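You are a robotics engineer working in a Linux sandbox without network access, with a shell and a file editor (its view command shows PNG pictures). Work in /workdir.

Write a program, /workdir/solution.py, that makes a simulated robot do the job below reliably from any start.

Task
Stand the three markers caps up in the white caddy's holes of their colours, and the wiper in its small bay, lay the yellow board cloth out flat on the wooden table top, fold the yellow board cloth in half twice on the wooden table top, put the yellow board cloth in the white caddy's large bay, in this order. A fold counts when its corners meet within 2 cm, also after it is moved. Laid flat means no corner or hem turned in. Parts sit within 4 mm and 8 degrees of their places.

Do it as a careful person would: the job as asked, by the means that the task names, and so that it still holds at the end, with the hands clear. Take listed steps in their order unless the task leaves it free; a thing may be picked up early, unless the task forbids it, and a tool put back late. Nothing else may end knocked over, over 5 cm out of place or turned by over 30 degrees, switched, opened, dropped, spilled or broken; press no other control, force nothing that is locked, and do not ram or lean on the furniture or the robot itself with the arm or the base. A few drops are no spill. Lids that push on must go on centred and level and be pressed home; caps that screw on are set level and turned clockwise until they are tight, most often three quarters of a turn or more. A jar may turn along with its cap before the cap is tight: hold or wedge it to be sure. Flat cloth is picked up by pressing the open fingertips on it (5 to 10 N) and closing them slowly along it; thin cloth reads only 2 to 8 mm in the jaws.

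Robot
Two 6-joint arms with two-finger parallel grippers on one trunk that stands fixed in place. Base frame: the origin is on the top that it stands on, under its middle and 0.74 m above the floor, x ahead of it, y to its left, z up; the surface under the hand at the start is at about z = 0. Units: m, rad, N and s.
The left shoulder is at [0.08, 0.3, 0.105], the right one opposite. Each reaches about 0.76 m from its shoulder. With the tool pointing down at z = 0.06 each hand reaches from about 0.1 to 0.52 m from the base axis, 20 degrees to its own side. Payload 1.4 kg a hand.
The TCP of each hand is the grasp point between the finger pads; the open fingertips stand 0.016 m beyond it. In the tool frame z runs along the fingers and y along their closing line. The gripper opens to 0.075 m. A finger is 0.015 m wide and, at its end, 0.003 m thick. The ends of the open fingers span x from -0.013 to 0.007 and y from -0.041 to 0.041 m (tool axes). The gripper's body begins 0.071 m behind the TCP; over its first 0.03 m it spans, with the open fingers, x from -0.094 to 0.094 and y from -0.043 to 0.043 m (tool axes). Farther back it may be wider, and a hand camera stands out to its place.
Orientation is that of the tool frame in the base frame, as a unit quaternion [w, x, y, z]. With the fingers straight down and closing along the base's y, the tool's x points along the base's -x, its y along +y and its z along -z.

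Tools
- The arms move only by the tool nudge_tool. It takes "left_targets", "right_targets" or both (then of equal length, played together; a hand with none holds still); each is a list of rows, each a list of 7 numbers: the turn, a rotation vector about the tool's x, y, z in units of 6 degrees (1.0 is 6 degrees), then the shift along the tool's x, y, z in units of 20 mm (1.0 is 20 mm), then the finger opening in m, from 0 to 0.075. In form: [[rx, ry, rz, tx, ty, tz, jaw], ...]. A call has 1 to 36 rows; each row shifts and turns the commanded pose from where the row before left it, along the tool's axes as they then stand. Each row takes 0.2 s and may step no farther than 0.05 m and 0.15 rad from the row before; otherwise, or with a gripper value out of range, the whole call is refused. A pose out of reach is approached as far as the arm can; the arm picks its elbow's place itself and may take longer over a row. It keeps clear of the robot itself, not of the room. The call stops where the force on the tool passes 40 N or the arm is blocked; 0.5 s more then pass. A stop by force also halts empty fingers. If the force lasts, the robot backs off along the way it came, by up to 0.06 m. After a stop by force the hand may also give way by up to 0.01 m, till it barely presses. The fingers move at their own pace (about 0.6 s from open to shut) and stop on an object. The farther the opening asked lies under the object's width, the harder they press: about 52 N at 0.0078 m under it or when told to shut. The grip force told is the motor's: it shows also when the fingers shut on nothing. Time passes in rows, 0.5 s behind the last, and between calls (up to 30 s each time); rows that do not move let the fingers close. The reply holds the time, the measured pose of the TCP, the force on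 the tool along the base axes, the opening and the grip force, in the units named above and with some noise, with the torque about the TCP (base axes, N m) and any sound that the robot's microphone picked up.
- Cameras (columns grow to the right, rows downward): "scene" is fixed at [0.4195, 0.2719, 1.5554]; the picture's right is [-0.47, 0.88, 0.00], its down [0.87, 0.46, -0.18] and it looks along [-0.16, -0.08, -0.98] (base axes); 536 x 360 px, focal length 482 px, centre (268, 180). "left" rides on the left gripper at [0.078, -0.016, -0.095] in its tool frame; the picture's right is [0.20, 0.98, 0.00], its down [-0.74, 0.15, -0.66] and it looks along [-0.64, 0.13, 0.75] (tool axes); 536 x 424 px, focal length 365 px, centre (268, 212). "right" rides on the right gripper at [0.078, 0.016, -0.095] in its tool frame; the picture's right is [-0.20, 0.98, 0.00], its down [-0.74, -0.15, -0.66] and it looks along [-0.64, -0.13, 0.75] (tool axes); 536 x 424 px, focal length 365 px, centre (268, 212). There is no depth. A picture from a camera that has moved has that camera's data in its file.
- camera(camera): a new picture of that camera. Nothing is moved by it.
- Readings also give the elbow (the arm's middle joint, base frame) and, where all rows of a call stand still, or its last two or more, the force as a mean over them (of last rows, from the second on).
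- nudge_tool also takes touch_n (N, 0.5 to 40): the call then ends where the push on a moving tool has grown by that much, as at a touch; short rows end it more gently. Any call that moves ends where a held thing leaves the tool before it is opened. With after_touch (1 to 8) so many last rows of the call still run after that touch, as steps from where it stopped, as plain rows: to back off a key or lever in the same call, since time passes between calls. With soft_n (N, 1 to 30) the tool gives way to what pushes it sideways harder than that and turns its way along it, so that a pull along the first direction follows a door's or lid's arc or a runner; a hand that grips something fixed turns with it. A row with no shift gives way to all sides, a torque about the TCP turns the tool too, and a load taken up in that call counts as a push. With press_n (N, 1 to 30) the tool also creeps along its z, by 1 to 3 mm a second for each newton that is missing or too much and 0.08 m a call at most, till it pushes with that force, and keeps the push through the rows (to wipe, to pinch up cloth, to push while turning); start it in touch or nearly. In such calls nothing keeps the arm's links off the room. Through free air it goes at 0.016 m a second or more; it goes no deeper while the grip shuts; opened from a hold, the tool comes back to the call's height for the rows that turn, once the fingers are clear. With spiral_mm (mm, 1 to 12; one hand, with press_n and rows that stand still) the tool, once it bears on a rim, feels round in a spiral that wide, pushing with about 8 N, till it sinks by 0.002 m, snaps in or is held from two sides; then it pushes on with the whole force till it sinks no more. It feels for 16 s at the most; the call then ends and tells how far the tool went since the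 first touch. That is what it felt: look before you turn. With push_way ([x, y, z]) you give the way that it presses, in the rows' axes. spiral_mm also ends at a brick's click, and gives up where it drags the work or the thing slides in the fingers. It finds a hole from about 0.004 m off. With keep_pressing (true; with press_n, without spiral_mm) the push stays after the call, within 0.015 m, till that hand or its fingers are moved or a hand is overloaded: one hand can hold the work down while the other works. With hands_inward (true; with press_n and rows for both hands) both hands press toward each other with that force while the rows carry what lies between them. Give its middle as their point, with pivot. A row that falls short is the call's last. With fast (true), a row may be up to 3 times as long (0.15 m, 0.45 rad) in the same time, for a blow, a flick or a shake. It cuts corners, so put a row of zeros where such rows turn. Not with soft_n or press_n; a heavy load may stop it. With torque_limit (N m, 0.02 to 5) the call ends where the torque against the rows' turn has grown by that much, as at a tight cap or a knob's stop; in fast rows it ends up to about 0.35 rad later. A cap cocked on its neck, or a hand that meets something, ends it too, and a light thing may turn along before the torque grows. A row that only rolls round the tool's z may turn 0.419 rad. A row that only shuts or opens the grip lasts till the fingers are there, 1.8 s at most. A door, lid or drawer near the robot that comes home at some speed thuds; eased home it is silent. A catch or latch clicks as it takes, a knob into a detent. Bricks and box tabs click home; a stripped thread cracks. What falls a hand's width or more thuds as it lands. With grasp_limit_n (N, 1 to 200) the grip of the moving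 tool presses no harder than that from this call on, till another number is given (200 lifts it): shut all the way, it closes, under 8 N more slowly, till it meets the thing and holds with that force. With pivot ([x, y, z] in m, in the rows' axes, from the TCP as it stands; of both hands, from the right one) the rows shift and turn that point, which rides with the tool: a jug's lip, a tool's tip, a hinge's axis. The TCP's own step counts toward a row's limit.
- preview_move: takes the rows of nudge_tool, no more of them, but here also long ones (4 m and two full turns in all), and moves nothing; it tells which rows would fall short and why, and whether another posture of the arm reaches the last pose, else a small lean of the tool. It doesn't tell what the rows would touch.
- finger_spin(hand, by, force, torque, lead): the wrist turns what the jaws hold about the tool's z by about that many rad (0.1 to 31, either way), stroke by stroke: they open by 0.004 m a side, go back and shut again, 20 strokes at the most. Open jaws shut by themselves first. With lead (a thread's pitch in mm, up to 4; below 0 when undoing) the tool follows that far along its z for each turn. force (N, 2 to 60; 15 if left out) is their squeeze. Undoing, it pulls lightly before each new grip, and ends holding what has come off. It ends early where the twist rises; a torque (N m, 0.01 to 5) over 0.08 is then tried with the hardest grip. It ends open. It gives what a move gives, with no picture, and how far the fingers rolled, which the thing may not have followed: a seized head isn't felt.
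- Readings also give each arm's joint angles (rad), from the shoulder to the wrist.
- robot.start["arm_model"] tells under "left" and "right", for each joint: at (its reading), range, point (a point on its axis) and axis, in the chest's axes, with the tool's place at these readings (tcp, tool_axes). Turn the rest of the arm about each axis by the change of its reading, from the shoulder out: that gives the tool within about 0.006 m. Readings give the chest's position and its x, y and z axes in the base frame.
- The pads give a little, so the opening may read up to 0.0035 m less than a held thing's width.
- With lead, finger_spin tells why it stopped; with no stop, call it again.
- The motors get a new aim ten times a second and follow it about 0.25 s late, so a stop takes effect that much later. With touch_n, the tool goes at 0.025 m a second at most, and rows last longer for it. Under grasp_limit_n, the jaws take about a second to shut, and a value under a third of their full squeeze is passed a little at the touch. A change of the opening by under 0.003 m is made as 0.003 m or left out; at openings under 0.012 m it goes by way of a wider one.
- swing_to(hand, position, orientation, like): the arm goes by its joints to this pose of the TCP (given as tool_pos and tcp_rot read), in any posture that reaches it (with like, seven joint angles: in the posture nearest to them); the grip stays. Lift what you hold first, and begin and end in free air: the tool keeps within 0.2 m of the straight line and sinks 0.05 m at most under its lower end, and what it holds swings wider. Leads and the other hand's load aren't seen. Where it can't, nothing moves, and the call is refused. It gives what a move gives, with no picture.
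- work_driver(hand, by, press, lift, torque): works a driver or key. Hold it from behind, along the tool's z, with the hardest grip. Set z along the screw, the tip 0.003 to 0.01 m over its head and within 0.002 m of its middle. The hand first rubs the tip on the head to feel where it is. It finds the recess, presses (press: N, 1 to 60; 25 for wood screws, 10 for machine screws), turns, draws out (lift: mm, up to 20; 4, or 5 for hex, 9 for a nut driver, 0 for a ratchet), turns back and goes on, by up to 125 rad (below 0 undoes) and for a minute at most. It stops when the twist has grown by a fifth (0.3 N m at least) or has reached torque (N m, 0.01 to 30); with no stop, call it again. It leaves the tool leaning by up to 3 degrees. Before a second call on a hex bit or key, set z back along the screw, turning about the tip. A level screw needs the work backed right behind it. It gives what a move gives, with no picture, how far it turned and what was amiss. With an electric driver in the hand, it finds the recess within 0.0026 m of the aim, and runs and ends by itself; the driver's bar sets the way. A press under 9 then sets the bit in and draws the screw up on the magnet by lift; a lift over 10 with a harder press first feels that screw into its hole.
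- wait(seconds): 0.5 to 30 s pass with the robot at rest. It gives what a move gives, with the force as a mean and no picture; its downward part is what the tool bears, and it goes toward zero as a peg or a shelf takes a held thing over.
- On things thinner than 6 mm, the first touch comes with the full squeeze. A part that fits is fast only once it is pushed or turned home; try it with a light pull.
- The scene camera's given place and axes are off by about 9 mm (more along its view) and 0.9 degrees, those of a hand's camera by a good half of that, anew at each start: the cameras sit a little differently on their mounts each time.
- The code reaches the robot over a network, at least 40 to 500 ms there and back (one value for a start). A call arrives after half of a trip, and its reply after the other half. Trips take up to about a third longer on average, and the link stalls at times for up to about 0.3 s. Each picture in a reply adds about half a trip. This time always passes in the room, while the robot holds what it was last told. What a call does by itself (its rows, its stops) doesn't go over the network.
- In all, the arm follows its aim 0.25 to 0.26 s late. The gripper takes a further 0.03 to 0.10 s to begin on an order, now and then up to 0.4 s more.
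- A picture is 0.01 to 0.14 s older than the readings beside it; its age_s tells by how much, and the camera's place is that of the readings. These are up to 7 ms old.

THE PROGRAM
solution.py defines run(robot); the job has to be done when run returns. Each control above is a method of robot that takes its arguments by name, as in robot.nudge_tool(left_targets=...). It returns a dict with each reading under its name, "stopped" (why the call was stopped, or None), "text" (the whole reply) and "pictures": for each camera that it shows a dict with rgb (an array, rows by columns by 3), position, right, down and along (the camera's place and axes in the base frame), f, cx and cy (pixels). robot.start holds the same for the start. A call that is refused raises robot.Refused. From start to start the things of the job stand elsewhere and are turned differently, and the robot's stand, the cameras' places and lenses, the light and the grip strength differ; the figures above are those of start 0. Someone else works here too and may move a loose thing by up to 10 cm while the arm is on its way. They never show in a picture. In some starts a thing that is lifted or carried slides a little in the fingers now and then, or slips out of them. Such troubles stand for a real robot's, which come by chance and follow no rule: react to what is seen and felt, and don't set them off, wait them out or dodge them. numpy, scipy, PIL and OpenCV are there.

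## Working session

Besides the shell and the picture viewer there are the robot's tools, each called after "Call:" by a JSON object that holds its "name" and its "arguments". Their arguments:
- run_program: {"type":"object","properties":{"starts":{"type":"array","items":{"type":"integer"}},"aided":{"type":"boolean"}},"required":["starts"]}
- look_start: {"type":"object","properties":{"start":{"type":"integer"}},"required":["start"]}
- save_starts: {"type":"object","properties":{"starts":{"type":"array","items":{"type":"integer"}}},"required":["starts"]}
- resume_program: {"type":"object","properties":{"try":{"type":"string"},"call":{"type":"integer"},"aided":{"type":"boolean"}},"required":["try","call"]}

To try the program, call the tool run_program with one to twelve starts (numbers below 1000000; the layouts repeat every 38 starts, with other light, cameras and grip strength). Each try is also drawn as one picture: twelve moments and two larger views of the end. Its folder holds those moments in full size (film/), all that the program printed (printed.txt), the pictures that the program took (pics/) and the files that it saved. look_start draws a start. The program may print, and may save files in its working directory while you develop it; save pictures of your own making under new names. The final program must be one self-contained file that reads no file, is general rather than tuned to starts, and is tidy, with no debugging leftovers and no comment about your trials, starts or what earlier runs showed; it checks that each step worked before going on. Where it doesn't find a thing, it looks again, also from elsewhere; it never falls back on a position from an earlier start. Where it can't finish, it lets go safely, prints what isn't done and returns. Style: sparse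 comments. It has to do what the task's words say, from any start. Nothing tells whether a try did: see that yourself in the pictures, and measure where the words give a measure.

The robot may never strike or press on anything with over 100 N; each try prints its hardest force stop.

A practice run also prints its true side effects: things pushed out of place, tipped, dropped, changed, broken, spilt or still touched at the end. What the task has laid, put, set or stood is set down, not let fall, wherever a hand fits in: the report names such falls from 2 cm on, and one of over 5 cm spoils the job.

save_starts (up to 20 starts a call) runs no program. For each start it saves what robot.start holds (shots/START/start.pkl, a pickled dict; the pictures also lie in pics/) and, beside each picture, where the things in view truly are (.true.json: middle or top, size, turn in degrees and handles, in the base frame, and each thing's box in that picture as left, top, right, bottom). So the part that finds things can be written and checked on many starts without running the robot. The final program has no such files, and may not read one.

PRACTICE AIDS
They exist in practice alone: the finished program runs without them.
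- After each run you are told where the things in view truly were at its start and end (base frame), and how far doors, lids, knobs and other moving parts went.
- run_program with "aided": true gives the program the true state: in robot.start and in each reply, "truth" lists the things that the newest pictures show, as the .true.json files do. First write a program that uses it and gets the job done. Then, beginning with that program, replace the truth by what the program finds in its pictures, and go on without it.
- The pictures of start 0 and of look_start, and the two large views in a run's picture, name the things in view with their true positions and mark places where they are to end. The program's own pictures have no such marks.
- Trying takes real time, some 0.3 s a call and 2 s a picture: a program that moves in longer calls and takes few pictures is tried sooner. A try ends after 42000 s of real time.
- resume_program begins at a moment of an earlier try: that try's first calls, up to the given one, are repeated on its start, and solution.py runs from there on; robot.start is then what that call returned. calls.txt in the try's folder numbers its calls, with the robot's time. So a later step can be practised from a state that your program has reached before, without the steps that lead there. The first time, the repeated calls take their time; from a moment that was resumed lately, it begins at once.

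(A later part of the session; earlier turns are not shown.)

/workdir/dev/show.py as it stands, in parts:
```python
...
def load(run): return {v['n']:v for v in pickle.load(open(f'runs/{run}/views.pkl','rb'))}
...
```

```bash
cd /workdir; cat dev/dbg.py; echo ------; cat dev/dbgc.py; echo ------; cat dev/hooks.py; echo -----; cat dev/build.sh; cat dev/ed.py; cat dev/mock.py; cat dev/mock2.py; cat dev/t50.py
```

```text
import pickle, traceback, time
np.set_printoptions(linewidth=200, suppress=True, precision=4)
LOG = open('log.txt', 'w'); COUNT = dict(call=0, pic=0)
def log(*a): print(*a, file=LOG, flush=True)
_call = Body.call
def call(self, tool, **k):
    r = _call(self, tool, **k); COUNT['call'] += 1
    if tool == 'camera':
        COUNT['pic'] += 1; self.truth = r.get('truth'); log(COUNT['call'], 'camera', k['camera'])
    else:
        arms = [a for a in (self.left, self.right) if a.side + '_targets' in k]
        log(COUNT['call'], 't%.1f' % r['clock'], *[f"{a.side[0]}{len(k[a.side+'_targets'])} {(a.position*1000).round(1)} w{a.width*1000:.1f} g{r[a.side+'_grasp_force']:.0f} f{r[a.side+'_wrist_force'][2]:.0f} roll{np.degrees(a.pose[2,1]):.1f}" for a in arms], {n: v for n, v in k.items() if 'targets' not in n} or '', (r['stopped'] or '')[:70], '|'.join(l for l in r['text'].splitlines() if 'sound' in l or 'short' in l))
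    return r
Body.call = call
_look = Bench.look
VIEWS = []; KEEP = set()
class Packed:
    def __init__(s, rgb): s.data = cv2.imencode('.jpg', rgb, [cv2.IMWRITE_JPEG_QUALITY, 96, cv2.IMWRITE_JPEG_SAMPLING_FACTOR, cv2.IMWRITE_JPEG_SAMPLING_FACTOR_444])[1].tobytes()
    def __reduce__(s): return eval, ("__import__('cv2').imdecode(__import__('numpy').frombuffer(d, 'uint8'), 1)", dict(d=s.data))
def look(self, arm=None):
    v = _look(self, arm); v.n = COUNT['call']; v.fits = []
    VIEWS.append(dict(n=v.n, picture=dict(v.picture, rgb=Packed(v.picture['rgb'])), side=arm and arm.side, reply={k: x for k, x in self.body.reply.items() if k != 'pictures'}, camera=v.camera.pose, mount=arm and arm.mount, offsets=arm and arm.offsets, truth=self.body.truth, fits=v.fits, cast=self.casts['scene' if arm is None else arm.side]))
    return v
Bench.look = look
QUIET = []
def quiet(f):
    def g(view, *a, **k):
        QUIET.append(1); r = f(view, *a, **k); QUIET.pop()
        if not QUIET: note(view, r)
        return r
    return g
def note(v, f):
    v.fits.append((f.model.__name__, f.camera.pose, f.pose, f.share))
    log('   fit', v.n, f.model.__name__, '%.2f' % f.share, f.count, (f.pose[:3, 3] * 1000).round(1), np.degrees(rotvec(f.pose[:3, :3])).round(1))
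fit_caddy, held_marker = quiet(fit_caddy), quiet(held_marker)
_fit = Fit.__init__
def fit_init(self, sights, model, guess, spread, stages, pivot=None):
    _fit(self, sights, model, guess, spread, stages, pivot)
    v, c = sights[0]; self.model, self.camera = model, c
    if model is not ring_edges and hasattr(v, 'fits') and not QUIET:
        note(v, self)
Fit.__init__ = fit_init
_solve = Calibration.solve
def cal_solve(self):
    m = _solve(self); log('   cal', m.round(1), [np.degrees(a.offsets[:6]).round(1).tolist() for a in self.arms], (self.caddy[:3, 3] * 1000).round(1), len(self.tips)); return m
Calibration.solve = cal_solve
_miss = Body.miss
def miss(self, arm, goal):
    m = _miss(self, arm, goal); log('   miss %.1f dz %.1f' % (m * 1000, (arm.position[2] - goal[2, 3]) * 1000)); return m
Body.miss = miss
def save_state(bench, name='state.pkl'):
    robot, views = bench.body.robot, bench.views
    bench.body.robot = None; bench.views = []
    pickle.dump(dict(call=COUNT['call'], casts=bench.casts, caddy=bench.caddy, colours=bench.hole_colours, posts=bench.body.posts, arms={a.side: vars(a) for a in (bench.left, bench.right)}), open(name, 'wb'))
    bench.body.robot, bench.views = robot, views
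def guarded(f):
    def run(robot):
        try: f(robot)
        except Exception: print(traceback.format_exc()[-900:]); log(traceback.format_exc())
        pickle.dump([v for k, v in enumerate(VIEWS) if k < 330 or k > len(VIEWS) - 60 or v['n'] in KEEP], open('views.pkl', 'wb'))
    return run
def restore(robot, run, name='state.pkl'):
    S = pickle.load(open(f'/workdir/runs/{run}/{name}', 'rb')); now = robot.start
    first = pickle.load(open(f'/workdir/runs/{run}/start.pkl', 'rb')); pickle.dump(first, open('start.pkl', 'wb'))
    class Old: start = first
    bench = Bench(Old); bench.body.robot = robot
    for a in (bench.left, bench.right): vars(a).update(S['arms'][a.side]); a.offsets = np.r_[a.offsets, 0, 0, 0][:9]
    bench.casts, bench.caddy, bench.hole_colours, bench.body.posts = S['casts'], S['caddy'], S['colours'], S['posts']
    bench.body.call('wait', seconds=0.5); COUNT['call'] = S['call']; COUNT['call'] += 1
    return bench
def restore3(robot):
    bench = restore(robot, '011_start3'); c = pickle.load(open('/workdir/dev/cal3.pkl', 'rb'))
    for a, (o, m) in zip((bench.left, bench.right), c): a.offsets, a.mount = np.r_[o, 0, 0, 0], m
    bench.caddy = c[2]; bench.body.posts = [at_height(p, 0.139) for p in apply(c[2], HOLES)]
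    bench.casts['right'] = pickle.load(open('/workdir/runs/013_start3/views.pkl', 'rb'))[0]['cast']
    return bench
def T(bench, tag=''):
    t = [t for t in bench.body.truth or [] if 'cloth' in t['name']]
    log('  TRUTH', tag, t and [(np.array(t[0]['own_corners']) * 1000).astype(int).tolist(), t[0]['lies_open'], t[0]['top_z']])

def S(bench, tag=''):
    v = bench.look(); T(bench, tag); return v
def desc(c):
    return None if c is None else ((c.tip * 1000).astype(int)[:2], 'in', int(np.degrees(bearing(c.inward))), c.is_square)
def again(robot, run, name='state.pkl'):
    return restore(robot, run, name)
def variant():
    import fcntl
    with open('/workdir/dev/queue.txt', 'r+') as f:
        fcntl.flock(f, fcntl.LOCK_EX); lines = f.read().splitlines(); f.seek(0); f.truncate(); f.write('\n'.join(lines[1:]))
    log('VARIANT', lines[0], time.strftime('%H:%M:%S')); return eval('dict(%s)' % lines[0])
------
def mm(x): return (np.array(x) * 1000).round().astype(int).tolist()
def spy(cls, name, before=None, after=None):
    f = getattr(cls, name)
    def g(self, *a, **k):
        if before: before(self, *a, **k)
        try: r = f(self, *a, **k)
        except Failed as e:
            if not hasattr(e, 'told'): e.told = 1; log('  !!', name, e)
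            raise
        if after: after(self, r, *a, **k)
        return r
    setattr(cls, name, g)
def stage(name):
    def before(self, *a, **k):
        log('==', name, 'call', COUNT['call'], time.strftime('%H:%M:%S'))
        save_state(self.bench, 'state%d.pkl' % COUNT['call'])
        pickle.dump((name, getattr(self, 'spot', 0), getattr(self, 'table_edge', 0), [(type(x).__name__, vars(x)) if hasattr(x, '__dict__') else (None, x) for x in a if name != 'lay']), open('stage%d.pkl' % COUNT['call'], 'wb'))
    return before
for _n in ('unfurl', 'spread', 'lay', 'smooth', 'fold_once', 'fold_again', 'stow', 'slide', 'set_down'): spy(Cloth, _n, stage(_n))
spy(Cloth, 'find_spot', None, lambda s, r: log('  spot', mm(s.spot), s.table_edge))
spy(Cloth, 'fold_over')
spy(Outline, 'cover', None, lambda s, r, *a: (T(BENCH[0], 'halfway'), log('  cover %.2f' % r)))
spy(Hands, 'sight', None, lambda s, r, arm, c, *a: (log('  SIGHT', arm.side[0], COUNT['call'], 'tips', mm(tips_of(arm)), 'corner', mm(r), 'moved', mm(r - c)), T(s.bench, 'sight')))
def told_quad(s, q, *a): log('  quad %.2f' % q.share, mm(q.corners[:, :2]), mm(q.lengths), 'dents', mm(q.dents), 'blunts', mm(q.blunts), np.degrees(q.skews).astype(int))
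_quad = Outline.quad; spy(Outline, 'quad', None, told_quad)
spy(Hands, 'measure', None, lambda s, o, *a: (T(s.bench, 'measured'), log('  share %.2f' % o.share)))
spy(Hands, 'find_tip', None, lambda s, c, *a: (T(s.bench, 'tip'), log('  tip', desc(c))))
spy(Outline, 'edge', None, lambda s, p, near, *a: log('  sight', mm(near), p is not None and mm(p - near)))
_hanging_tip = hanging_tip
def hanging_tip(view, line):
    r = _hanging_tip(view, line); log('  hanging', mm(line), r and (mm(r[0]), mm(r[1]))); return r
spy(Hands, 'close_on', lambda s, arm, tip, best, jam: (T(s.bench, 'hang'), log('  close_on', mm(tip), int(np.degrees(best)))), lambda s, r, arm, *a: log('  closed_on', int(np.degrees(r)), 'lean', int(np.degrees(np.linalg.norm(tilt_of(arm)))), mm(arm.width)))
spy(Hands, 'hover', None, lambda s, r, *a: T(s.bench, 'hover'))
spy(Hands, 'catch', None, lambda s, r, arm, *a: (s.bench.look(arm), T(s.bench, 'caught')))
spy(Hands, 'pinch', None, lambda s, r, grasps, *a, **k: ([s.bench.look(arm) for arm in grasps], T(s.bench, 'closed'), log('  pressed', [mm(g.point) for g in grasps.values()])) if PEEK else None)
spy(Hands, 'carry', None, lambda s, r, routes, *a: S(s.bench, 'high') if PEEK and max(tips_of(arm)[2] for arm in routes) > 0.25 else None); spy(Cloth, 'fold_again')
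PEEK = True
for _n in ('pick_marker', 'move_marker', 'press_home', 'insert_marker', 'pick_wiper', 'seat_wiper', 'put_back'): spy(Parts, _n, stage(_n))
for _n in ('marker_stands', 'wiper_sits'): spy(Parts, _n, None, lambda s, r, *a: log('  check', r))
spy(Bench, 'survey'); spy(Bench, 'search'); spy(Cloth, 'put_away', stage('put_away'))
BENCH = []
_init = Bench.__init__
def bench_init(self, robot):
    _init(self, robot); BENCH[:] = [self]
    if robot.start['clock'] < 0.01: pickle.dump(robot.start, open('start.pkl', 'wb'))
Bench.__init__ = bench_init
def resume(robot, run, call):
    bench = restore(robot, run, 'state%d.pkl' % call); name, spot, edge, a = pickle.load(open(f'/workdir/runs/{run}/stage{call}.pkl', 'rb'))
    cloth = Cloth(bench); cloth.spot, cloth.table_edge = spot, edge
    def thaw(kind, x):
        if kind is None: return x
        o = object.__new__(globals()[kind]); vars(o).update(x); return o
    return cloth, [thaw(*x) for x in a]
------
from itertools import combinations
PRESSED = {}; KIND = ['job']; LAST = [None]; OUT = []
def say(*a): log(*a); OUT.append(' '.join(map(str, a)))
_grip = Body.grip
def grip(self, jaws, rows=1, **o):
    r = _grip(self, jaws, rows, **o)
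    if 'press_n' in o and min(jaws.values()) > 0: PRESSED.update({a: (a.pose, a.width) for a in jaws})
    return r
Body.grip = grip
_pinch = Hands.pinch
def pinch(self, grasps, poses):
    edges = {a: g.point for a, g in grasps.items()}
    _pinch(self, grasps, poses)
    for a, g in grasps.items():
        P, w = PRESSED[a]; y = P[:3, 1] * np.sign(P[:3, 1] @ g.inward); tips = apply(P, FINGER_END)
        log('SCOOP', dict(kind=KIND[0], arm=a.side[0], n=COUNT['call'], depth=mm(g.jaw - g.gap), gap=mm(g.gap), tilt=round(float(np.degrees(g.tilt)), 1),
            io=round(float(g.inward @ unit(g.point - a.base)), 2), lean=int(np.degrees(np.arcsin(abs(P[2, 0])))), true_tilt=round(float(np.degrees(np.arcsin(y[2]))), 1),
            true_gap=round(float((edges[a] - tips) @ g.inward + w / 2) * 1000, 1), z=round(float(tips[2]) * 1000, 1), w=round(a.width * 1000, 1), held=bool(holds_cloth(a))))
Hands.pinch = pinch
for _n in ('unfurl', 'spread', 'smooth', 'fold_once', 'fold_again', 'stow', 'slide', 'set_down'):
    spy(Cloth, _n, lambda s, *a, _n=_n: (KIND.__setitem__(0, _n), LAST.__setitem__(0, None)), lambda s, r, *a, _n=_n: LAST.__setitem__(0, _n))
def corners(bench):
    t = [t for t in bench.body.truth or [] if 'cloth' in t['name']]
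    return np.array(t[0]['own_corners']) if t else None
def peek(hands, arms, tag):
    log('  PEEK', KIND[0], tag, [(a.side[0], hands.bench.look(a).n, mm(tips_of(a))) for a in arms]); T(hands.bench, tag)
spy(Hands, 'shovel', None, lambda s, r, arm, *a: (log('  SHOVEL w%.1f' % (arm.width * 1000)), peek(s, [arm], 'shovelled')))
spy(Hands, 'pluck', lambda s, arm, p: log('  PLUCK', mm(p)), lambda s, r, arm, p: log('  PLUCKED w%.1f' % (arm.width * 1000)))
_corner_spread = corner_spread
def corner_spread(view, point, inward, thickness):
    KEEP.add(view.n); d = _corner_spread(view, point, inward, thickness); C = corners(BENCH[0]); ray = unit(view.camera.position - point); true = -1
    tag = 'fold_once' if thickness < .005 else 'stow' if point[1] > .5 else 'fold_again'
    log('  CLOSEUP', tag, view.arm.side[0], view.n, int(np.degrees(bearing(ray))), int(np.degrees(np.arcsin(ray[2]))), mm(point)); T(BENCH[0], 'closeup')
    if C is not None:
        C = C[np.argsort(np.linalg.norm(C - point, axis=1))[:2 if tag == 'fold_once' else 4]]; true = max(distance(a, b) for a, b in combinations(C, 2))
    say('  SPREAD', tag, view.arm.side[0], view.n, 'est %.1f true %.1f' % (min(d, .999) * 1000, true * 1000), 'in', int(np.degrees(bearing(inward)))); return d
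spy(Cloth, 'room_in_bay', None, lambda s, r, p: r > -.05 and log('  room %.1f' % (r * 1000), np.ndim(p)))
spy(Hands, 'measure', None, lambda s, o, *a: (LAST[0] in ('fold_once', 'fold_again', 'stow', 'slide') and T(s.bench, 'RESULT ' + LAST[0]), KIND.__setitem__(0, 'job')))
spy(Cloth, 'fold_once', lambda s, *a: S(s.bench, 'FLAT'))
-----
#!/bin/bash
cd /workdir
cat dev/src/*.py > dev/lib.py
if [ -n "$1" ]; then cat dev/lib.py "${@/#/dev/}" > solution.py; else cp dev/lib.py solution.py; fi
python3 -m py_compile solution.py
def path(p): return '/workdir/dev/' + (p if p.endswith('.py') else 'src/' + p + '.py')
def sub(p,a,b):
    p=path(p); s=open(p).read(); assert s.count(a)==1,(p,a,s.count(a)); open(p,'w').write(s.replace(a,b))
def between(p,a,b,new):
    p=path(p); s=open(p).read(); assert s.count(a)==1,(p,a,s.count(a)); i=s.index(a); j=s.index(b,i) if b else len(s); open(p,'w').write(s[:i]+new+s[j:])
# mock robot: kinematics + a drawn yellow polygon; smoke-tests solution.py (debug build). usage: python3 dev/mock.py
import sys,pickle,os,numpy as np; os.makedirs('/tmp/mock',exist_ok=True); os.chdir('/tmp/mock'); sys.path.insert(0,'/workdir')
import solution as M; from solution import *
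START=pickle.load(open('/workdir/runs/058_start47/start.pkl','rb'))
class Robot:
    class Refused(Exception): pass
    def __init__(s):
        s.start=START; s.arms={n:Arm(n,START) for n in ('left','right')}; s.clock=1.; s.poly=np.array(square_at(np.array([.335,.11,0]))); s.corners=s.poly.copy(); s.hang=None
    def reply(s):
        r=dict(clock=s.clock,stopped=None,text='',truth=[dict(name='cloth',own_corners=s.corners.tolist(),lies_open=1,top_z=0)])
        for n,a in s.arms.items():
            q=Rotation.from_matrix(a.read_pose[:3,:3]).as_quat(); r.update({n+'_tool_pos':a.read_pose[:3,3].tolist(),n+'_tcp_rot':[q[3],*q[:3]],n+'_joint angles':np.insert(a.joints,2,0).tolist(),n+'_width':max(a.jaw,.003),n+'_grasp_force':30*(a.jaw==0),n+'_wrist_force':[0,0,0]})
        return r
    def preview_move(s,**k): return dict(text='ok')
    def wait(s,**k): return s.reply()
    def nudge_tool(s,**k):
        for n,a in s.arms.items():
            P=a.read_pose
            for row in k.get(n+'_targets',[]):
                row=np.array(row); assert np.linalg.norm(row[3:6])*.02<=.0501 and np.linalg.norm(row[:3])*rad(6)<=.1501 and 0<=row[6]<=.075,row
                P=P@twist(np.r_[row[:3]*rad(6),row[3:6]*.02]); q=a.solve(P,a.joints,margin=-.05)
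                if q is None: print('no IK',n,P[:3,3])
                else: a.joints=q
                a.jaw=row[6]; s.clock+=.2/len([x for x in k if 'targets' in x])
            a.read_pose=a.forward(a.joints)
        s.clock+=.7; return s.reply()
    def camera(s,camera):
        p=dict(START['pictures'][camera]); P=given_pose(p) if camera=='scene' else s.arms[camera].read_pose@s.arms[camera].given_mount
        p.update(position=P[:3,3],right=P[:3,0],down=P[:3,1],along=P[:3,2]); cam=Camera(P,p)
        pts=cam.on_plane(np.dstack(np.indices(p['rgb'].shape[:2])[::-1]),0.002); img=np.zeros(p['rgb'].shape,np.uint8); img[:]=(178,150,109)
        img[pts[...,0]>.5]=(90,90,95); inside=np.ones(img.shape[:2],bool)
        for a,b in zip(s.poly,np.roll(s.poly,-1,0)): inside&=(pts-a)@np.cross(UP,b-a)>0
        img[inside]=(226,200,85); p['rgb']=img; s.clock+=.3
        return dict(s.reply(),pictures={camera:p})
robot=Robot(); bench=Bench(robot); bench.casts={n:np.zeros(3) for n in ('left','right','scene')}; bench.caddy=flat_frame(.303,.665,0); bench.hole_colours=COLOURS
Bench.caddy_in=lambda s,v:None
def then(name,poly,corners):
    f=getattr(Cloth,name)
    def g(s,*a):
        r=f(s,*a); robot.poly=np.array(poly); robot.corners=np.array(corners,float); print(name,'done at',int(robot.clock)); return r
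    setattr(Cloth,name,g)
c=np.array([.335,.11,0]); A=square_at(c)
then('fold_once',square_at(c+AHEAD*.074,.148),[A[3]+[.012,.004,.002],A[2]+[-.01,0,.002],A[2],A[3]])
then('fold_again',square_at(c+AHEAD*.074-LEFT*.074,.148,.148),[A[2]]*4)
then('stow',square_at(np.array([.36,.665,0]),.148,.148),[[.43,.6,0]]*4)
if hasattr(Outline,'cover'): Outline.cover=(lambda f: lambda s,*a: f(s,*a)*0)(Outline.cover)
M.PASSES=7; M.CAP=1400; M._corner_spread=(lambda f: lambda *a: (print("spread %.1f"%(f(*a)*1000)),0.005)[1])(M._corner_spread)
cloth=Cloth(bench); cloth.put_away(); print('ok',robot.clock)
# mock run of a resume experiment: python3 dev/mock2.py run call  (uses + restores dev/queue.txt, runs every line)
import sys,os,pickle; RUN,CALL=sys.argv[1:3]
exec(open('/workdir/dev/mock.py').read().split("robot=Robot()")[0])
Q=open('/workdir/dev/queue.txt').read(); S_=pickle.load(open(f'/workdir/runs/{RUN}/state{CALL}.pkl','rb'))
START=pickle.load(open(f'/workdir/runs/{RUN}/start.pkl','rb'))
M.Outline.edge=lambda s,p,*a:p
try:
    for line in Q.splitlines():
        robot=Robot()
        for n in ('left','right'): robot.arms[n].joints=S_['arms'][n]['joints']; robot.arms[n].read_pose=S_['arms'][n]['read_pose']
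        robot.poly=np.array(square_at(np.array([.39,.055,0]),.148,.148)); robot.corners=np.array([[.44,.6,.001*k] for k in range(4)])
        M.OUT[:]=[]; M.print=lambda *a,**k:None if k else print(*[l[:150] for l in a[0].splitlines() if '^^' not in l and '~~' not in l][-5:],sep='\n'); M.run(robot); print(line[:50],'clock',int(robot.clock))
finally: open('/workdir/dev/queue.txt','w').write(Q)
import re,glob,sys
for d in sorted(glob.glob(f'runs/{sys.argv[1]}_start*')):
    out=[]
    for l in open(d+'/log.txt'):
        m=re.match(r'== (\w+) (?:\w+ )?call (\d+)',l)
        if m and m[1] in('unfurl','lay','fold_once','fold_again','stow','set_down','trials'): out.append({'unfurl':'U','lay':'L','fold_once':'F1','fold_again':'F2','stow':'S','set_down':'x','trials':'T'}[m[1]])
        m=re.match(r'VARIANT .*\'side\': (\d)',l)
        if m: out.append('s'+m[1])
        m=re.match(r'\s*TRUTH measured (.*)',l)
        if m and eval(m[1]): out.append('[%d]'%(100*eval(m[1])[1]))
    print(d[-7:],' '.join(out))
```

```bash
cd /workdir; ls runs | tail -8; cat runs/081*/printed.txt | head -40; cat runs/081*/log.txt | cut -c1-220 | head -90
```

```text
080_start112
080_start113
080_start114
080_start115
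080_start116
080_start117
081_start114
082_start114
corners [[457, 271, 9], [473, -25, 2], [471, -25, 1], [456, 272, 4]]
spine [1, 0, 0] end [0, 0, 0]
down 313 tips [304, 256, 18] w35.9 [[0, 0, 0], [0, 0, 0], [0, 0, 0], [0, 0, 0]]
slid 315 tips [343, 230, 19] w35.9 [[0, 0, 0], [0, 0, 0], [0, 0, 0], [0, 0, 0]]
slid 317 tips [379, 233, 19] w35.9 [[5, -4, 2], [0, 0, 0], [0, 0, 0], [3, -3, 1]]
shut 320 tips [381, 235, 12] w2.3 [[5, -5, 2], [0, 0, 0], [0, 0, 0], [1, -4, 3]]
over 322 tips [392, 60, 44] w2.3 [[15, -218, 50], [0, 0, 0], [0, 0, 0], [13, -214, 48]]
landed 327 tips [396, -19, 12] w2.3 [[16, -301, 17], [1, -1, 0], [0, -2, 0], [3, -255, 27]]
free 331 tips [398, -44, 59] w40.5 [[19, -307, -7], [1, -1, 1], [0, -1, 0], [19, -299, 2]]
RESULT [[5, -10, 1], [3, 0, 2], [0, 0, 0], [4, -1, 5]] max 11 [149, 140, 146, 163]
VARIANT how='swing' 00:07:28
1 t492.8 {'seconds': 0.5}  
305 camera scene
corners [[457, 271, 9], [473, -25, 2], [471, -25, 1], [456, 272, 4]]
306 t498.1 r22 [ 261.7 -284.5  141.2] w75.0 g0 f1 roll0.0   
307 t503.0 l21 [343.8 253.7  47.9] w42.1 g0 f1 roll-2.4   
308 camera left
  sight [339, 258, 0] [0, 0, 0]
  TRUTH hover [[[457, 271, 9], [473, -25, 2], [471, -25, 1], [456, 272, 4]], 0.51, 0.009]
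309 camera left
  sight [311, 231, 0] [1, 0, 0]
spine [1, 0, 0] end [0, 0, 0]
310 t506.5 l11 [289.2 265.6  49.6] w36.1 g0 f1 roll-52.8   
311 t508.1 l4 [292.9 268.1  25.5] w36.1 g0 f-2 roll-53.2   
312 t509.2 l2 [294.1 268.   23.6] w35.9 g0 f3 roll-53.5 {'press_n': 2, 'push_way': [-3.1157671064447906e-18, 0.9271838515191172, 0.374606600956491]}  
313 camera left
down 313 tips [304, 256, 18] w35.9 [[0, 0, 0], [0, 0, 0], [0, 0, 0], [0, 0, 0]]
314 t512.1 l10 [333.4 241.5  24.4] w35.9 g0 f2 roll-53.7 {'press_n': 2, 'push_way': [-3.1157671064447906e-18, 0.9271838515191172, 0.374606600956491]}  
315 camera left
slid 315 tips [343, 230, 19] w35.9 [[0, 0, 0], [0, 0, 0], [0, 0, 0], [0, 0, 0]]
316 t515.6 l13 [381.6 248.5  24.9] w35.9 g0 f2 roll-53.4 {'press_n': 2, 'push_way': [-3.1157671064447906e-18, 0.9271838515191172, 0.374606600956491]}  
317 camera left
slid 317 tips [379, 233, 19] w35.9 [[5, -4, 2], [0, 0, 0], [0, 0, 0], [3, -3, 1]]
318 t517.4 l4 [383.7 250.1  17.7] w2.3 g52 f1 roll-53.1   
319 t518.3 l1 [383.7 249.9  17.7] w2.3 g52 f1 roll-53.1   
320 camera left
shut 320 tips [381, 235, 12] w2.3 [[5, -5, 2], [0, 0, 0], [0, 0, 0], [1, -4, 3]]
321 t522.2 l15 [395.5  60.2  60.1] w2.3 g52 f-2 roll-0.5   
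322 camera left
over 322 tips [392, 60, 44] w2.3 [[15, -218, 50], [0, 0, 0], [0, 0, 0], [13, -214, 48]]
323 camera left
  sight [451, -31, 0] [0, 0, 0]
  SIGHT l 323 tips [392, 60, 44] corner [472, -30, 0] moved [-4, -1, 0]
  TRUTH sight [[[472, 53, 59], [473, -25, 2], [471, -25, 1], [469, 58, 52]], 0.29, 0.068]
324 t524.5 l5 [397.5 -17.1  27.8] w2.3 g52 f2 roll0.1   
325 camera left
  sight [448, -32, 0] False
  SIGHT l 325 tips [394, -17, 12] corner [472, -30, 0] moved [0, 0, 0]
  TRUTH sight [[[472, -29, 27], [473, -26, 2], [471, -26, 1], [458, 18, 31]], 0.24, 0.036]
326 t525.6 l1 [398.7 -18.7  28.2] w2.3 g52 f-0 roll-0.2   
327 camera left
landed 327 tips [396, -19, 12] w2.3 [[16, -301, 17], [1, -1, 0], [0, -2, 0], [3, -255, 27]]
328 t527.0 l1 [398.7 -19.   28.1] w13.3 g0 f-0 roll-0.0   
329 t528.4 l1 [400.1 -32.7  26.7] w40.5 g0 f0 roll-0.0   
330 t529.9 l3 [400.  -43.4  75.3] w40.5 g0 f2 roll-3.3   
331 camera left
free 331 tips [398, -44, 59] w40.5 [[19, -307, -7], [1, -1, 1], [0, -1, 0], [19, -299, 2]]
332 t532.4 l8 [381.6  20.3 121.7] w75.0 g0 f1 roll-0.2   
333 camera left
334 t534.0 l3 [310.6   8.4 126.7] w75.0 g0 f1 roll-0.1   
335 camera left
  TRUTH measured [[[476, -36, 2], [474, -26, 3], [471, -26, 1], [475, -27, 6]], 0.26, 0.02]
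  share 0.25
  quad 0.25 [[318, 95], [341, -53], [480, -38], [481, 107]] [149, 140, 146, 163] dents [8, 4, 8, 2] blunts [2, 12, 14, 2] [4 2 6 4]
RESULT [[5, -10, 1], [3, 0, 2], [0, 0, 0], [4, -1, 5]] max 11 [149, 140, 146, 163]
```

```bash
cd /workdir; python3 dev/t50.py 080; grep -n "" runs/080_start112/log.txt | sed -n '1,2000p' | grep -n "==\|!!\|TRUTH measured" | cut -c1-200 | tail -40
```

```text
tart106 [28] U L [84] L [98] [99] L [98] [99] L [99] [99] L [99] L [100] [99] L [99] [99] U L [56] U L [56] U L [59] U L [93] [97] L [98] [99] F1 [51] F2 [27] U L [71] L [79] L [78] U L [83] L [96] [98] L [96] [98] L [95] [98] L [97] [98] L [97] [99] L [95] [98] U L x [91] L [91] L [91] L [95] [98] F1 [53] F2 x [47] U L x
tart107 [28] U L [72] U L [83] L [99] [99] F1 [50] F2 [26] S [26] [27] U x [28] U L [70] L [94] [98] L [98] [98] L [97] [99] L [98] [98] L [97] [99] F1 [51] F2 [27] U L [52] U L [85] L [97] [98] L [98] [99] L [97] [98] L [98] [99] L [96] [95] L [98] [99] F1 [52] F2 [27] U x x
tart108 [28] U L [67] U L [81] L [100] [100] F1 [52] U L [67] L [84] L [98] [99] L [95] L [97] [97] L [94] [97] L [97] [99] U L [78] L [97] [98] L [96] [97] L [94] L [98] [98] L [97] [98] L [98] [98] U x [20] U x [17] U L [95] L [91] U L [79] L [97] [98] L [96] [99] F1 [51] U L x
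tart109 [28] U L [68] L [77] L [87] L [98] [99] L [98] [99] L [97] [99] L [97] [99] F1 [51] F2 [28] U L [72] U L [63] L [92] L [95] [96] L [90] U L [74] L [82] L [81] U L [91] L [95] [97] L [93] [96] L [96] [97] L [91] L [94] [96] L [92] U L [67] L [76] L [77] U L [73] L [83] U L x
tart110 [28] U L [84] L [95] [98] L [98] [98] L [97] [98] L [98] [99] L [96] [98] L [95] U x [67] L [70] x [70] x [70] x [70] U L [60] U L [77] L [92] L [98] [98] L [98] [99] F1 [51] F2 [27] U L [50] U L [67] L [71] U L [80] L [97] [98] L [98] [99] L [96] [98] L [97] [99] L [98] [98] L [98] [99] U x [34] U L x
tart111 [28] U L [83] L [97] [98] L [98] [99] L [96] [99] L [99] [99] L [98] [99] L [95] [99] U L [61] U L [85] L [100] L [98] L [98] [99] F1 [51] F2 [28] U L [66] U L [81] L [96] [98] L [96] [98] L [97] [98] L [96] [99] L [97] L [98] [98] U L [91] L [97] [99] L [99] [99] F1 [51] F2 [26] U L [33] U L x
tart112 [28] U L [78] L [97] [98] L [99] [99] L [97] [98] L [97] [99] L [96] [98] L [98] [99] U L [71] U L [52] U x x
tart113 [28] U L [54] U x [20] U L [73] L [96] [99] L [98] [99] F1 [50] F2 [26] U L [66] L [81] L [95] [99] F1 [50] F2 [27] U L [76] L [86] L [93] [95] L [96] [99] L [98] [100] F1 [51] U L x [45] U x [28] U L [83] L [98] [99] L [100] [99] F1 [51] F2 [26] U L x
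tart114 [28] U L [79] L [95] L [98] [99] F1 [51] F2 [26] S [26] U L [79] L [82] U L [28] U L [79] L [94] U x [40] U L [37] U L [90] L [97] [97] L [97] [98] L [93] L [93] L [97] [99] F1 [51] F2 [28] U x [22] U L [74] L [97] [99] F1 [56] U L x
tart115 [28] U L [87] L [97] L [91] U L x [59] L [74] L [73] U L [81] L [96] [97] L [97] [97] F1 [50] U L [73] U L [43] U x [17] U L [76] L [96] x [97] L [95] [95] L [96] [96] L x [22] U L [78] L [96] [96] L [94] [97] F1 [50] F2 [26] U L x
tart116 [28] U L [77] L [97] [97] L [99] [100] F1 [55] U x [24] U L [80] L [99] [99] L [99] [99] L [97] [100] L x [54] U x [36] U L [79] L [98] [98] L [98] [100] F1 x [67] U L [92] L [98] [98] L [95] [98] F1 [52] U L [69] L [78] L [97] [98] L [99] [98] L [98] [100] L [98] [100] L [100] [100] U L [79] L [98] [99] F1 [51] F2 [26] S [26] U L x
tart117 [28] U L [71] L [96] L [96] [99] L [98] [99] L [98] [100] F1 [52] F2 x [46] U L x [25] U L [89] L [99] [99] F1 [51] F2 [28] U L [88] L [98] [99] L [97] [100] F1 [51] F2 [32] U L [96] [99] L [97] [99] L [98] [99] L [98] [99] L [99] [99] L [96] [98] L [97] [98] U L [94] L [97] [98] L [97] [98] L [98] [99] L [97] [98] L [99] [99] L [97] [98] U L x x
419:419:== spread call 228 22:20:18
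432:432:== lay call 235 22:20:44
445:445:  TRUTH measured [[[459, -51, 1], [174, -8, 21], [202, 273, 1], [491, 240, 1]], 0.99, 0.021]
448:448:== smooth call 247 22:22:04
463:463:  TRUTH measured [[[453, -40, 1], [169, 2, 22], [193, 288, 1], [483, 248, 1]], 0.99, 0.022]
466:466:== spread call 261 22:23:13
479:479:== lay call 268 22:24:00
495:495:  TRUTH measured [[[196, -12, 1], [494, -2, 1], [479, 292, 2], [221, 248, 27]], 0.97, 0.027]
498:498:== smooth call 283 22:24:59
513:513:  TRUTH measured [[[191, -43, 1], [486, -5, 1], [458, 283, 2], [193, 230, 29]], 0.98, 0.029]
516:516:== spread call 297 22:25:52
529:529:== lay call 304 22:26:25
541:541:  TRUTH measured [[[475, -46, 1], [196, -9, 27], [207, 268, 1], [498, 244, 1]], 0.97, 0.027]
544:544:== smooth call 315 22:27:37
559:559:  TRUTH measured [[[466, -37, 1], [185, -3, 27], [197, 282, 1], [487, 250, 1]], 0.99, 0.027]
562:562:== spread call 329 22:28:33
575:575:== lay call 336 22:29:10
589:589:  TRUTH measured [[[185, -3, 5], [479, -5, 1], [474, 291, 2], [205, 256, 31]], 0.96, 0.031]
592:592:== smooth call 349 22:30:03
610:610:  TRUTH measured [[[185, -41, 1], [480, -8, 1], [452, 282, 2], [184, 231, 31]], 0.98, 0.031]
613:613:== spread call 366 22:30:42
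626:626:== lay call 373 22:31:22
640:640:  TRUTH measured [[[474, -57, 1], [206, -4, 25], [218, 267, 1], [508, 234, -4]], 0.98, 0.025]
643:643:== smooth call 386 22:32:33
658:658:  TRUTH measured [[[459, -41, 1], [191, 7, 26], [201, 288, 1], [490, 246, 1]], 0.99, 0.026]
661:661:== spread call 400 22:33:25
662:662:== unfurl call 400 22:33:25
708:708:== lay call 430 22:36:54
723:723:  TRUTH measured [[[464, 275, 1], [372, 28, 23], [129, 97, 4], [177, 272, 1]], 0.71, 0.028]
726:726:== spread call 444 22:38:12
727:727:== unfurl call 444 22:38:12
775:775:== lay call 476 22:42:14
787:787:  TRUTH measured [[[462, 236, 1], [344, 105, 1], [200, 47, 29], [180, 266, 1]], 0.52, 0.029]
790:790:== spread call 487 22:43:17
791:791:== unfurl call 487 22:43:17
823:823:  !! carry the arm fell short
824:824:== set_down call 508 22:45:37
828:828:  !! carry the arm fell short
881:881:  !! search the cloth was not found
882:882:== set_down call 563 22:47:46
```

```bash
cd /workdir; sed -n '790,890p' runs/080_start112/log.txt | cut -c1-230
```

```text
== spread call 487 22:43:17
== unfurl call 487 22:43:17
488 t954.0 r9 [ 259.9 -284.8  140.5] w75.1 g0 f1 roll-0.7   
489 t958.0 l15 [442.  154.4  51.7] w35.6 g0 f1 roll-2.9   
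490 camera left
  sight [447, 155, 0] [-2, 0, 0]
  TRUTH hover [[[462, 236, 1], [344, 105, 1], [200, 47, 29], [180, 266, 1]], 0.52, 0.029]
491 t960.6 l4 [434.5 152.6  15.6] w35.6 g0 f5 roll-3.6   
492 t961.9 l2 [434.7 153.1  15.7] w35.6 g0 f5 roll-3.6 {'press_n': 6, 'push_way': [-9.980922642255364e-18, 0.06104853953335427, 0.998134798420957]}  
493 t963.7 l1 [430.2 156.   16.5] w2.0 g60 f6 roll-4.7 {'press_n': 6, 'push_way': [-9.980922642255364e-18, 0.06104853953335427, 0.998134798420957]}  
494 t965.2 l3 [427.9 155.6  36. ] w2.0 g60 f-0 roll-4.0   
SCOOP {'kind': 'unfurl', 'arm': 'l', 'n': 494, 'depth': 28, 'gap': 8, 'tilt': 3.5, 'io': -0.98, 'lean': 0, 'true_tilt': 3.6, 'true_gap': 7.5, 'z': -0.3, 'w': 2.0, 'held': True}
495 t970.6 l21 [339.5 136.7 599.5] w2.0 g60 f1 roll0.6   
496 t974.0 r12 [244.5  63.2 275.6] w75.1 g0 f2 roll-0.3   
497 camera right
  hanging [354, 128, 248] ([372, 93, 323], 23)
498 t976.8 r6 [320.4 -19.2 343.7] w75.1 g0 f-1 roll0.4   
499 camera right
  hanging [372, 93, 323] ([366, 96, 319], 42)
500 t979.9 r7 [384.8 -33.3 348.2] w75.1 g0 f-3 roll-0.4   
501 camera right
  hanging [362, 89, 319] ([359, 89, 318], 44)
  TRUTH hang [[[317, 110, 541], [415, 156, 480], [359, 82, 316], [363, 121, 349]], 0.11, 0.626]
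  close_on [360, 88, 318] 170
502 t984.8 r16 [276.5  34.1 304.4] w75.1 g0 f1 roll-0.3   
503 t987.3 r8 [355.7  85.5 322.7] w75.1 g0 f-0 roll0.5   
504 t990.0 r4 [357.   86.8 322.6] w2.0 g60 f0 roll0.6   
  closed_on 32 lean 116 2
505 camera right
  TRUTH caught [[[330, 148, 525], [429, 149, 485], [359, 83, 317], [370, 121, 348]], 0.12, 0.627]
506 t992.1 l17 [341.5 136.3 599.1] w2.0 g60 f-1 roll0.3 r17 [357.1  88.7 320. ] w2.0 g60 f-2 roll-0.9   left hand out of reach, approached as far as the arm can: row 1 (row 1: joint 3 at its end (1 is at the shoulder); short by 0.
507 t993.3 l16 [342.9 144.3 598. ] w2.0 g60 f2 roll-0.5 r16 [359.5  85.4 325.3] w2.0 g60 f-2 roll-2.2   left hand out of reach, approached as far as the arm can: row 1 (row 1: joint 3 at its end (1 is at the shoulder); short by 0.
508 t994.4 l16 [347.2 147.4 590.5] w2.0 g60 f0 roll-1.3 r16 [360.7  83.5 325.6] w2.0 g60 f-0 roll-2.5   left hand out of reach, approached as far as the arm can: row 1 (row 1: joint 3 at its end (1 is at the shoulder); short by 0.
  !! carry the arm fell short
== set_down call 508 22:45:37
509 t996.2 l26 [344.7 148.4 586.3] w2.0 g60 f3 roll-1.3 r26 [357.9  84.7 340.6] w2.0 g60 f-2 roll-3.0   left hand out of reach, approached as far as the arm can: row 2 (row 2: joint 3 at its end (1 is at the shoulder); short by 0.
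510 t997.6 l24 [343.5 148.4 582. ] w2.0 g60 f1 roll-1.3 r24 [351.5  85.7 363.4] w2.0 g60 f-2 roll-2.2   left hand out of reach, approached as far as the arm can: row 2 (row 2: joint 3 at its end (1 is at the shoulder); short by 0.
511 t999.1 l23 [335.2 149.2 558.4] w2.0 g60 f1 roll-1.0 r23 [346.4  91.5 385.8] w2.0 g60 f-4 roll-2.6   left hand out of reach, approached as far as the arm can: row 3 (row 3: joint 3 at its end (1 is at the shoulder); short by 0.
  !! carry the arm fell short
512 t1003.1 r14 [287.7 154.7 151.7] w2.0 g60 f20 roll-5.6   
513 t1004.8 r6 [271.4 133.4 140.4] w2.0 g60 f26 roll-5.2   right hand out of reach, approached as far as the arm can: row 3 (row 3: joint 4 at its end (1 is at the shoulder); short by 0.027 m and 0.122 rad)
514 t1006.3 r5 [265.8 126.9 138.4] w2.0 g60 f27 roll-4.7   right hand out of reach, approached as far as the arm can: row 2 (row 2: joint 4 at its end (1 is at the shoulder); short by 0.026 m and 0.14 rad)
515 t1007.7 l1 [333.3 155.1 555.2] w40.0 g0 f1 roll-0.8 r1 [188.7  67.5  40.8] w40.0 g0 f-0 roll4.6   
516 t1009.2 l3 [336.5 150.1 592.6] w40.0 g0 f-1 roll-1.0 r3 [187.2  63.2  97.6] w40.0 g0 f1 roll5.5   left hand out of reach, approached as far as the arm can: row 3 (row 3: joint 3 at its end (1 is at the shoulder); short by 0.00
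517 t1013.7 l17 [263.  250.2 127. ] w74.9 g0 f-1 roll0.7 r17 [166.7 -22.7 126.1] w74.9 g0 f1 roll0.8   
518 camera left
519 camera right
520 t1018.6 l13 [385.3 254.8 124.3] w74.9 g0 f-3 roll0.3 r13 [373.1 -23.5 127.7] w74.9 g0 f-4 roll-0.2   
521 camera left
522 camera right
523 camera scene
524 t1022.6 l4 [277.5 243.9 124.5] w74.9 g0 f1 roll0.0   
525 camera left
526 camera scene
527 t1026.1 l6 [273.6 373.6 125.2] w74.9 g0 f-2 roll-0.3   
528 camera left
529 camera scene
530 t1029.8 l7 [188.3 485.8 124.7] w74.9 g0 f1 roll0.0   
531 camera left
532 camera scene
533 t1035.4 l16 [204.6 127.2 125.9] w74.9 g0 f1 roll0.0   
534 camera left
535 camera scene
536 t1041.8 l20 [ 81.  525.1 126.6] w74.9 g0 f3 roll0.3   
537 camera left
538 camera scene
539 t1045.1 l5 [104.1 422.8 125.9] w74.9 g0 f1 roll-0.1   
540 camera left
541 camera scene
542 t1049.2 l9 [188.  321.5 123.9] w74.9 g0 f1 roll-0.1   
543 camera left
544 camera scene
545 t1053.4 l9 [143.7 199.4 124.6] w74.9 g0 f-2 roll0.2   
546 camera left
547 camera scene
548 t1057.5 r9 [ 261.2 -280.6  141.8] w74.9 g0 f2 roll-0.5   
549 t1059.7 l6 [246.9  37.5 123.8] w74.9 g0 f-1 roll0.2   
550 camera left
551 camera scene
552 t1063.1 l5 [357.3 159.6 126.6] w74.9 g0 f-3 roll0.1   
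553 camera left
554 camera scene
555 t1066.6 l6 [382.4 328.1 123. ] w74.9 g0 f-0 roll0.2   
556 camera left
557 camera scene
558 t1069.9 l5 [326.3 485.8 124.8] w74.9 g0 f-0 roll-0.1   
559 camera left
560 camera scene
561 t1073.4 l6 [195.1 595.1 181.4] w74.9 g0 f0 roll-0.2   
562 camera left
563 camera scene
  !! search the cloth was not found
== set_down call 563 22:47:46
564 t1076.2 l1 [194.2 595.3 181.1] w40.0 g0 f-1 roll-0.2 r1 [ 260.5 -281.6  141.8] w40.0 g0 f1 roll-0.6   
565 t1077.8 l3 [196.  593.8 227.8] w40.0 g0 f-3 roll-0.2 r3 [ 259.2 -282.   189.7] w40.0 g0 f-3 roll-0.6   
566 t1080.0 l6 [200.3 439.2 143.2] w74.9 g0 f1 roll-0.0 r6 [ 259.3 -282.7  142.2] w74.9 g0 f0 roll-0.0   
```

```bash
cd /workdir; grep -n "^50[5-9] \|^51[0-6] " runs/080_start112/log.txt | cut -c1-420; grep -c "out of reach" runs/080_start1*/log.txt; grep -h "out of reach" runs/080_start1*/log.txt | grep -o "[a-z]* hand out of reach.*" | sed 's/[0-9]\.[0-9]*/N/g; s/rows\? [0-9, to-]*/row /g' | sort | uniq -c | sort -rn | head -20; python3 - <<'E'
import pickle,numpy as np
S=pickle.load(open('/workdir/runs/080_start112/state508.pkl','rb'))
a=S['arms']['left']; print(a['joints'],a['limits'],a['offsets'])
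E
```

```text
818:505 camera right
820:506 t992.1 l17 [341.5 136.3 599.1] w2.0 g60 f-1 roll0.3 r17 [357.1  88.7 320. ] w2.0 g60 f-2 roll-0.9   left hand out of reach, approached as far as the arm can: row 1 (row 1: joint 3 at its end (1 is at the shoulder); short by 0.011 m and 0.017 rad)
821:507 t993.3 l16 [342.9 144.3 598. ] w2.0 g60 f2 roll-0.5 r16 [359.5  85.4 325.3] w2.0 g60 f-2 roll-2.2   left hand out of reach, approached as far as the arm can: row 1 (row 1: joint 3 at its end (1 is at the shoulder); short by 0.012 m and 0.017 rad)
822:508 t994.4 l16 [347.2 147.4 590.5] w2.0 g60 f0 roll-1.3 r16 [360.7  83.5 325.6] w2.0 g60 f-0 roll-2.5   left hand out of reach, approached as far as the arm can: row 1 (row 1: joint 3 at its end (1 is at the shoulder); short by 0.012 m and 0.017 rad)
825:509 t996.2 l26 [344.7 148.4 586.3] w2.0 g60 f3 roll-1.3 r26 [357.9  84.7 340.6] w2.0 g60 f-2 roll-3.0   left hand out of reach, approached as far as the arm can: row 2 (row 2: joint 3 at its end (1 is at the shoulder); short by 0.009 m and 0.017 rad)
826:510 t997.6 l24 [343.5 148.4 582. ] w2.0 g60 f1 roll-1.3 r24 [351.5  85.7 363.4] w2.0 g60 f-2 roll-2.2   left hand out of reach, approached as far as the arm can: row 2 (row 2: joint 3 at its end (1 is at the shoulder); short by 0.016 m and 0.035 rad)
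827:511 t999.1 l23 [335.2 149.2 558.4] w2.0 g60 f1 roll-1.0 r23 [346.4  91.5 385.8] w2.0 g60 f-4 roll-2.6   left hand out of reach, approached as far as the arm can: row 3 (row 3: joint 3 at its end (1 is at the shoulder); short by 0.01 m and 0.017 rad)
829:512 t1003.1 r14 [287.7 154.7 151.7] w2.0 g60 f20 roll-5.6   
830:513 t1004.8 r6 [271.4 133.4 140.4] w2.0 g60 f26 roll-5.2   right hand out of reach, approached as far as the arm can: row 3 (row 3: joint 4 at its end (1 is at the shoulder); short by 0.027 m and 0.122 rad)
831:514 t1006.3 r5 [265.8 126.9 138.4] w2.0 g60 f27 roll-4.7   right hand out of reach, approached as far as the arm can: row 2 (row 2: joint 4 at its end (1 is at the shoulder); short by 0.026 m and 0.14 rad)
832:515 t1007.7 l1 [333.3 155.1 555.2] w40.0 g0 f1 roll-0.8 r1 [188.7  67.5  40.8] w40.0 g0 f-0 roll4.6   
833:516 t1009.2 l3 [336.5 150.1 592.6] w40.0 g0 f-1 roll-1.0 r3 [187.2  63.2  97.6] w40.0 g0 f1 roll5.5   left hand out of reach, approached as far as the arm can: row 3 (row 3: joint 3 at its end (1 is at the shoulder); short by 0.009 m and 0.07 rad)
runs/080_start106/log.txt:3
runs/080_start107/log.txt:8
runs/080_start108/log.txt:4
runs/080_start109/log.txt:7
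runs/080_start110/log.txt:16
runs/080_start111/log.txt:9
runs/080_start112/log.txt:14
runs/080_start113/log.txt:23
runs/080_start114/log.txt:7
runs/080_start115/log.txt:19
runs/080_start116/log.txt:13
runs/080_start117/log.txt:5
     38 right hand out of reach, approached as far as the arm can: row (row : the arm can't take that pose from this posture; short by N m and N rad)
     26 left hand out of reach, approached as far as the arm can: row (row : the arm would meet the other arm; short by N m and N rad)
     13 left hand out of reach, approached as far as the arm can: row (row : the arm would meet the other arm; short by N m and N rad)|right hand out of reach, approached as far as the arm can: row (row : the arm would meet the other arm; short by N m and N rad)
     13 left hand out of reach, approached as far as the arm can: row (row : the arm can't take that pose from this posture; short by N m and N rad)
     11 left hand out of reach, approached as far as the arm can: row (row : the arm would meet the robot's body; short by N m and N rad)
      7 left hand out of reach, approached as far as the arm can: row (row : joint 3 at its end (1 is at the shoulder); short by N m and N rad)
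      6 left hand out of reach, approached as far as the arm can: row (row : joint 3, 4 at its end (1 is at the shoulder); short by N m and N rad)
      5 right hand out of reach, approached as far as the arm can: row (row : the arm would meet the other arm; short by N m and N rad)
      5 right hand out of reach, approached as far as the arm can: row (row : joint 4 at its end (1 is at the shoulder); short by N m and N rad)
      3 left hand out of reach, approached as far as the arm can: row (row : joint 4 at its end (1 is at the shoulder); short by N m and N rad)
      1 right hand out of reach, approached as far as the arm can: row (row : the arm is stretched; short by N m and N rad)
[0.473 0.199 0.072 1.199 1.541 0.002] [[-2.58309  3.01942]
 [-1.53589  2.05949]
 [ 0.03491  3.05433]
 [-1.53589  1.53589]
 [ 0.03491  3.10669]
 [-2.05949  2.05949]] [-0.00172554  0.00640912  0.00758542  0.01937782 -0.0297417   0.0243932
  0.00033116  0.00574021  0.00252767]
```

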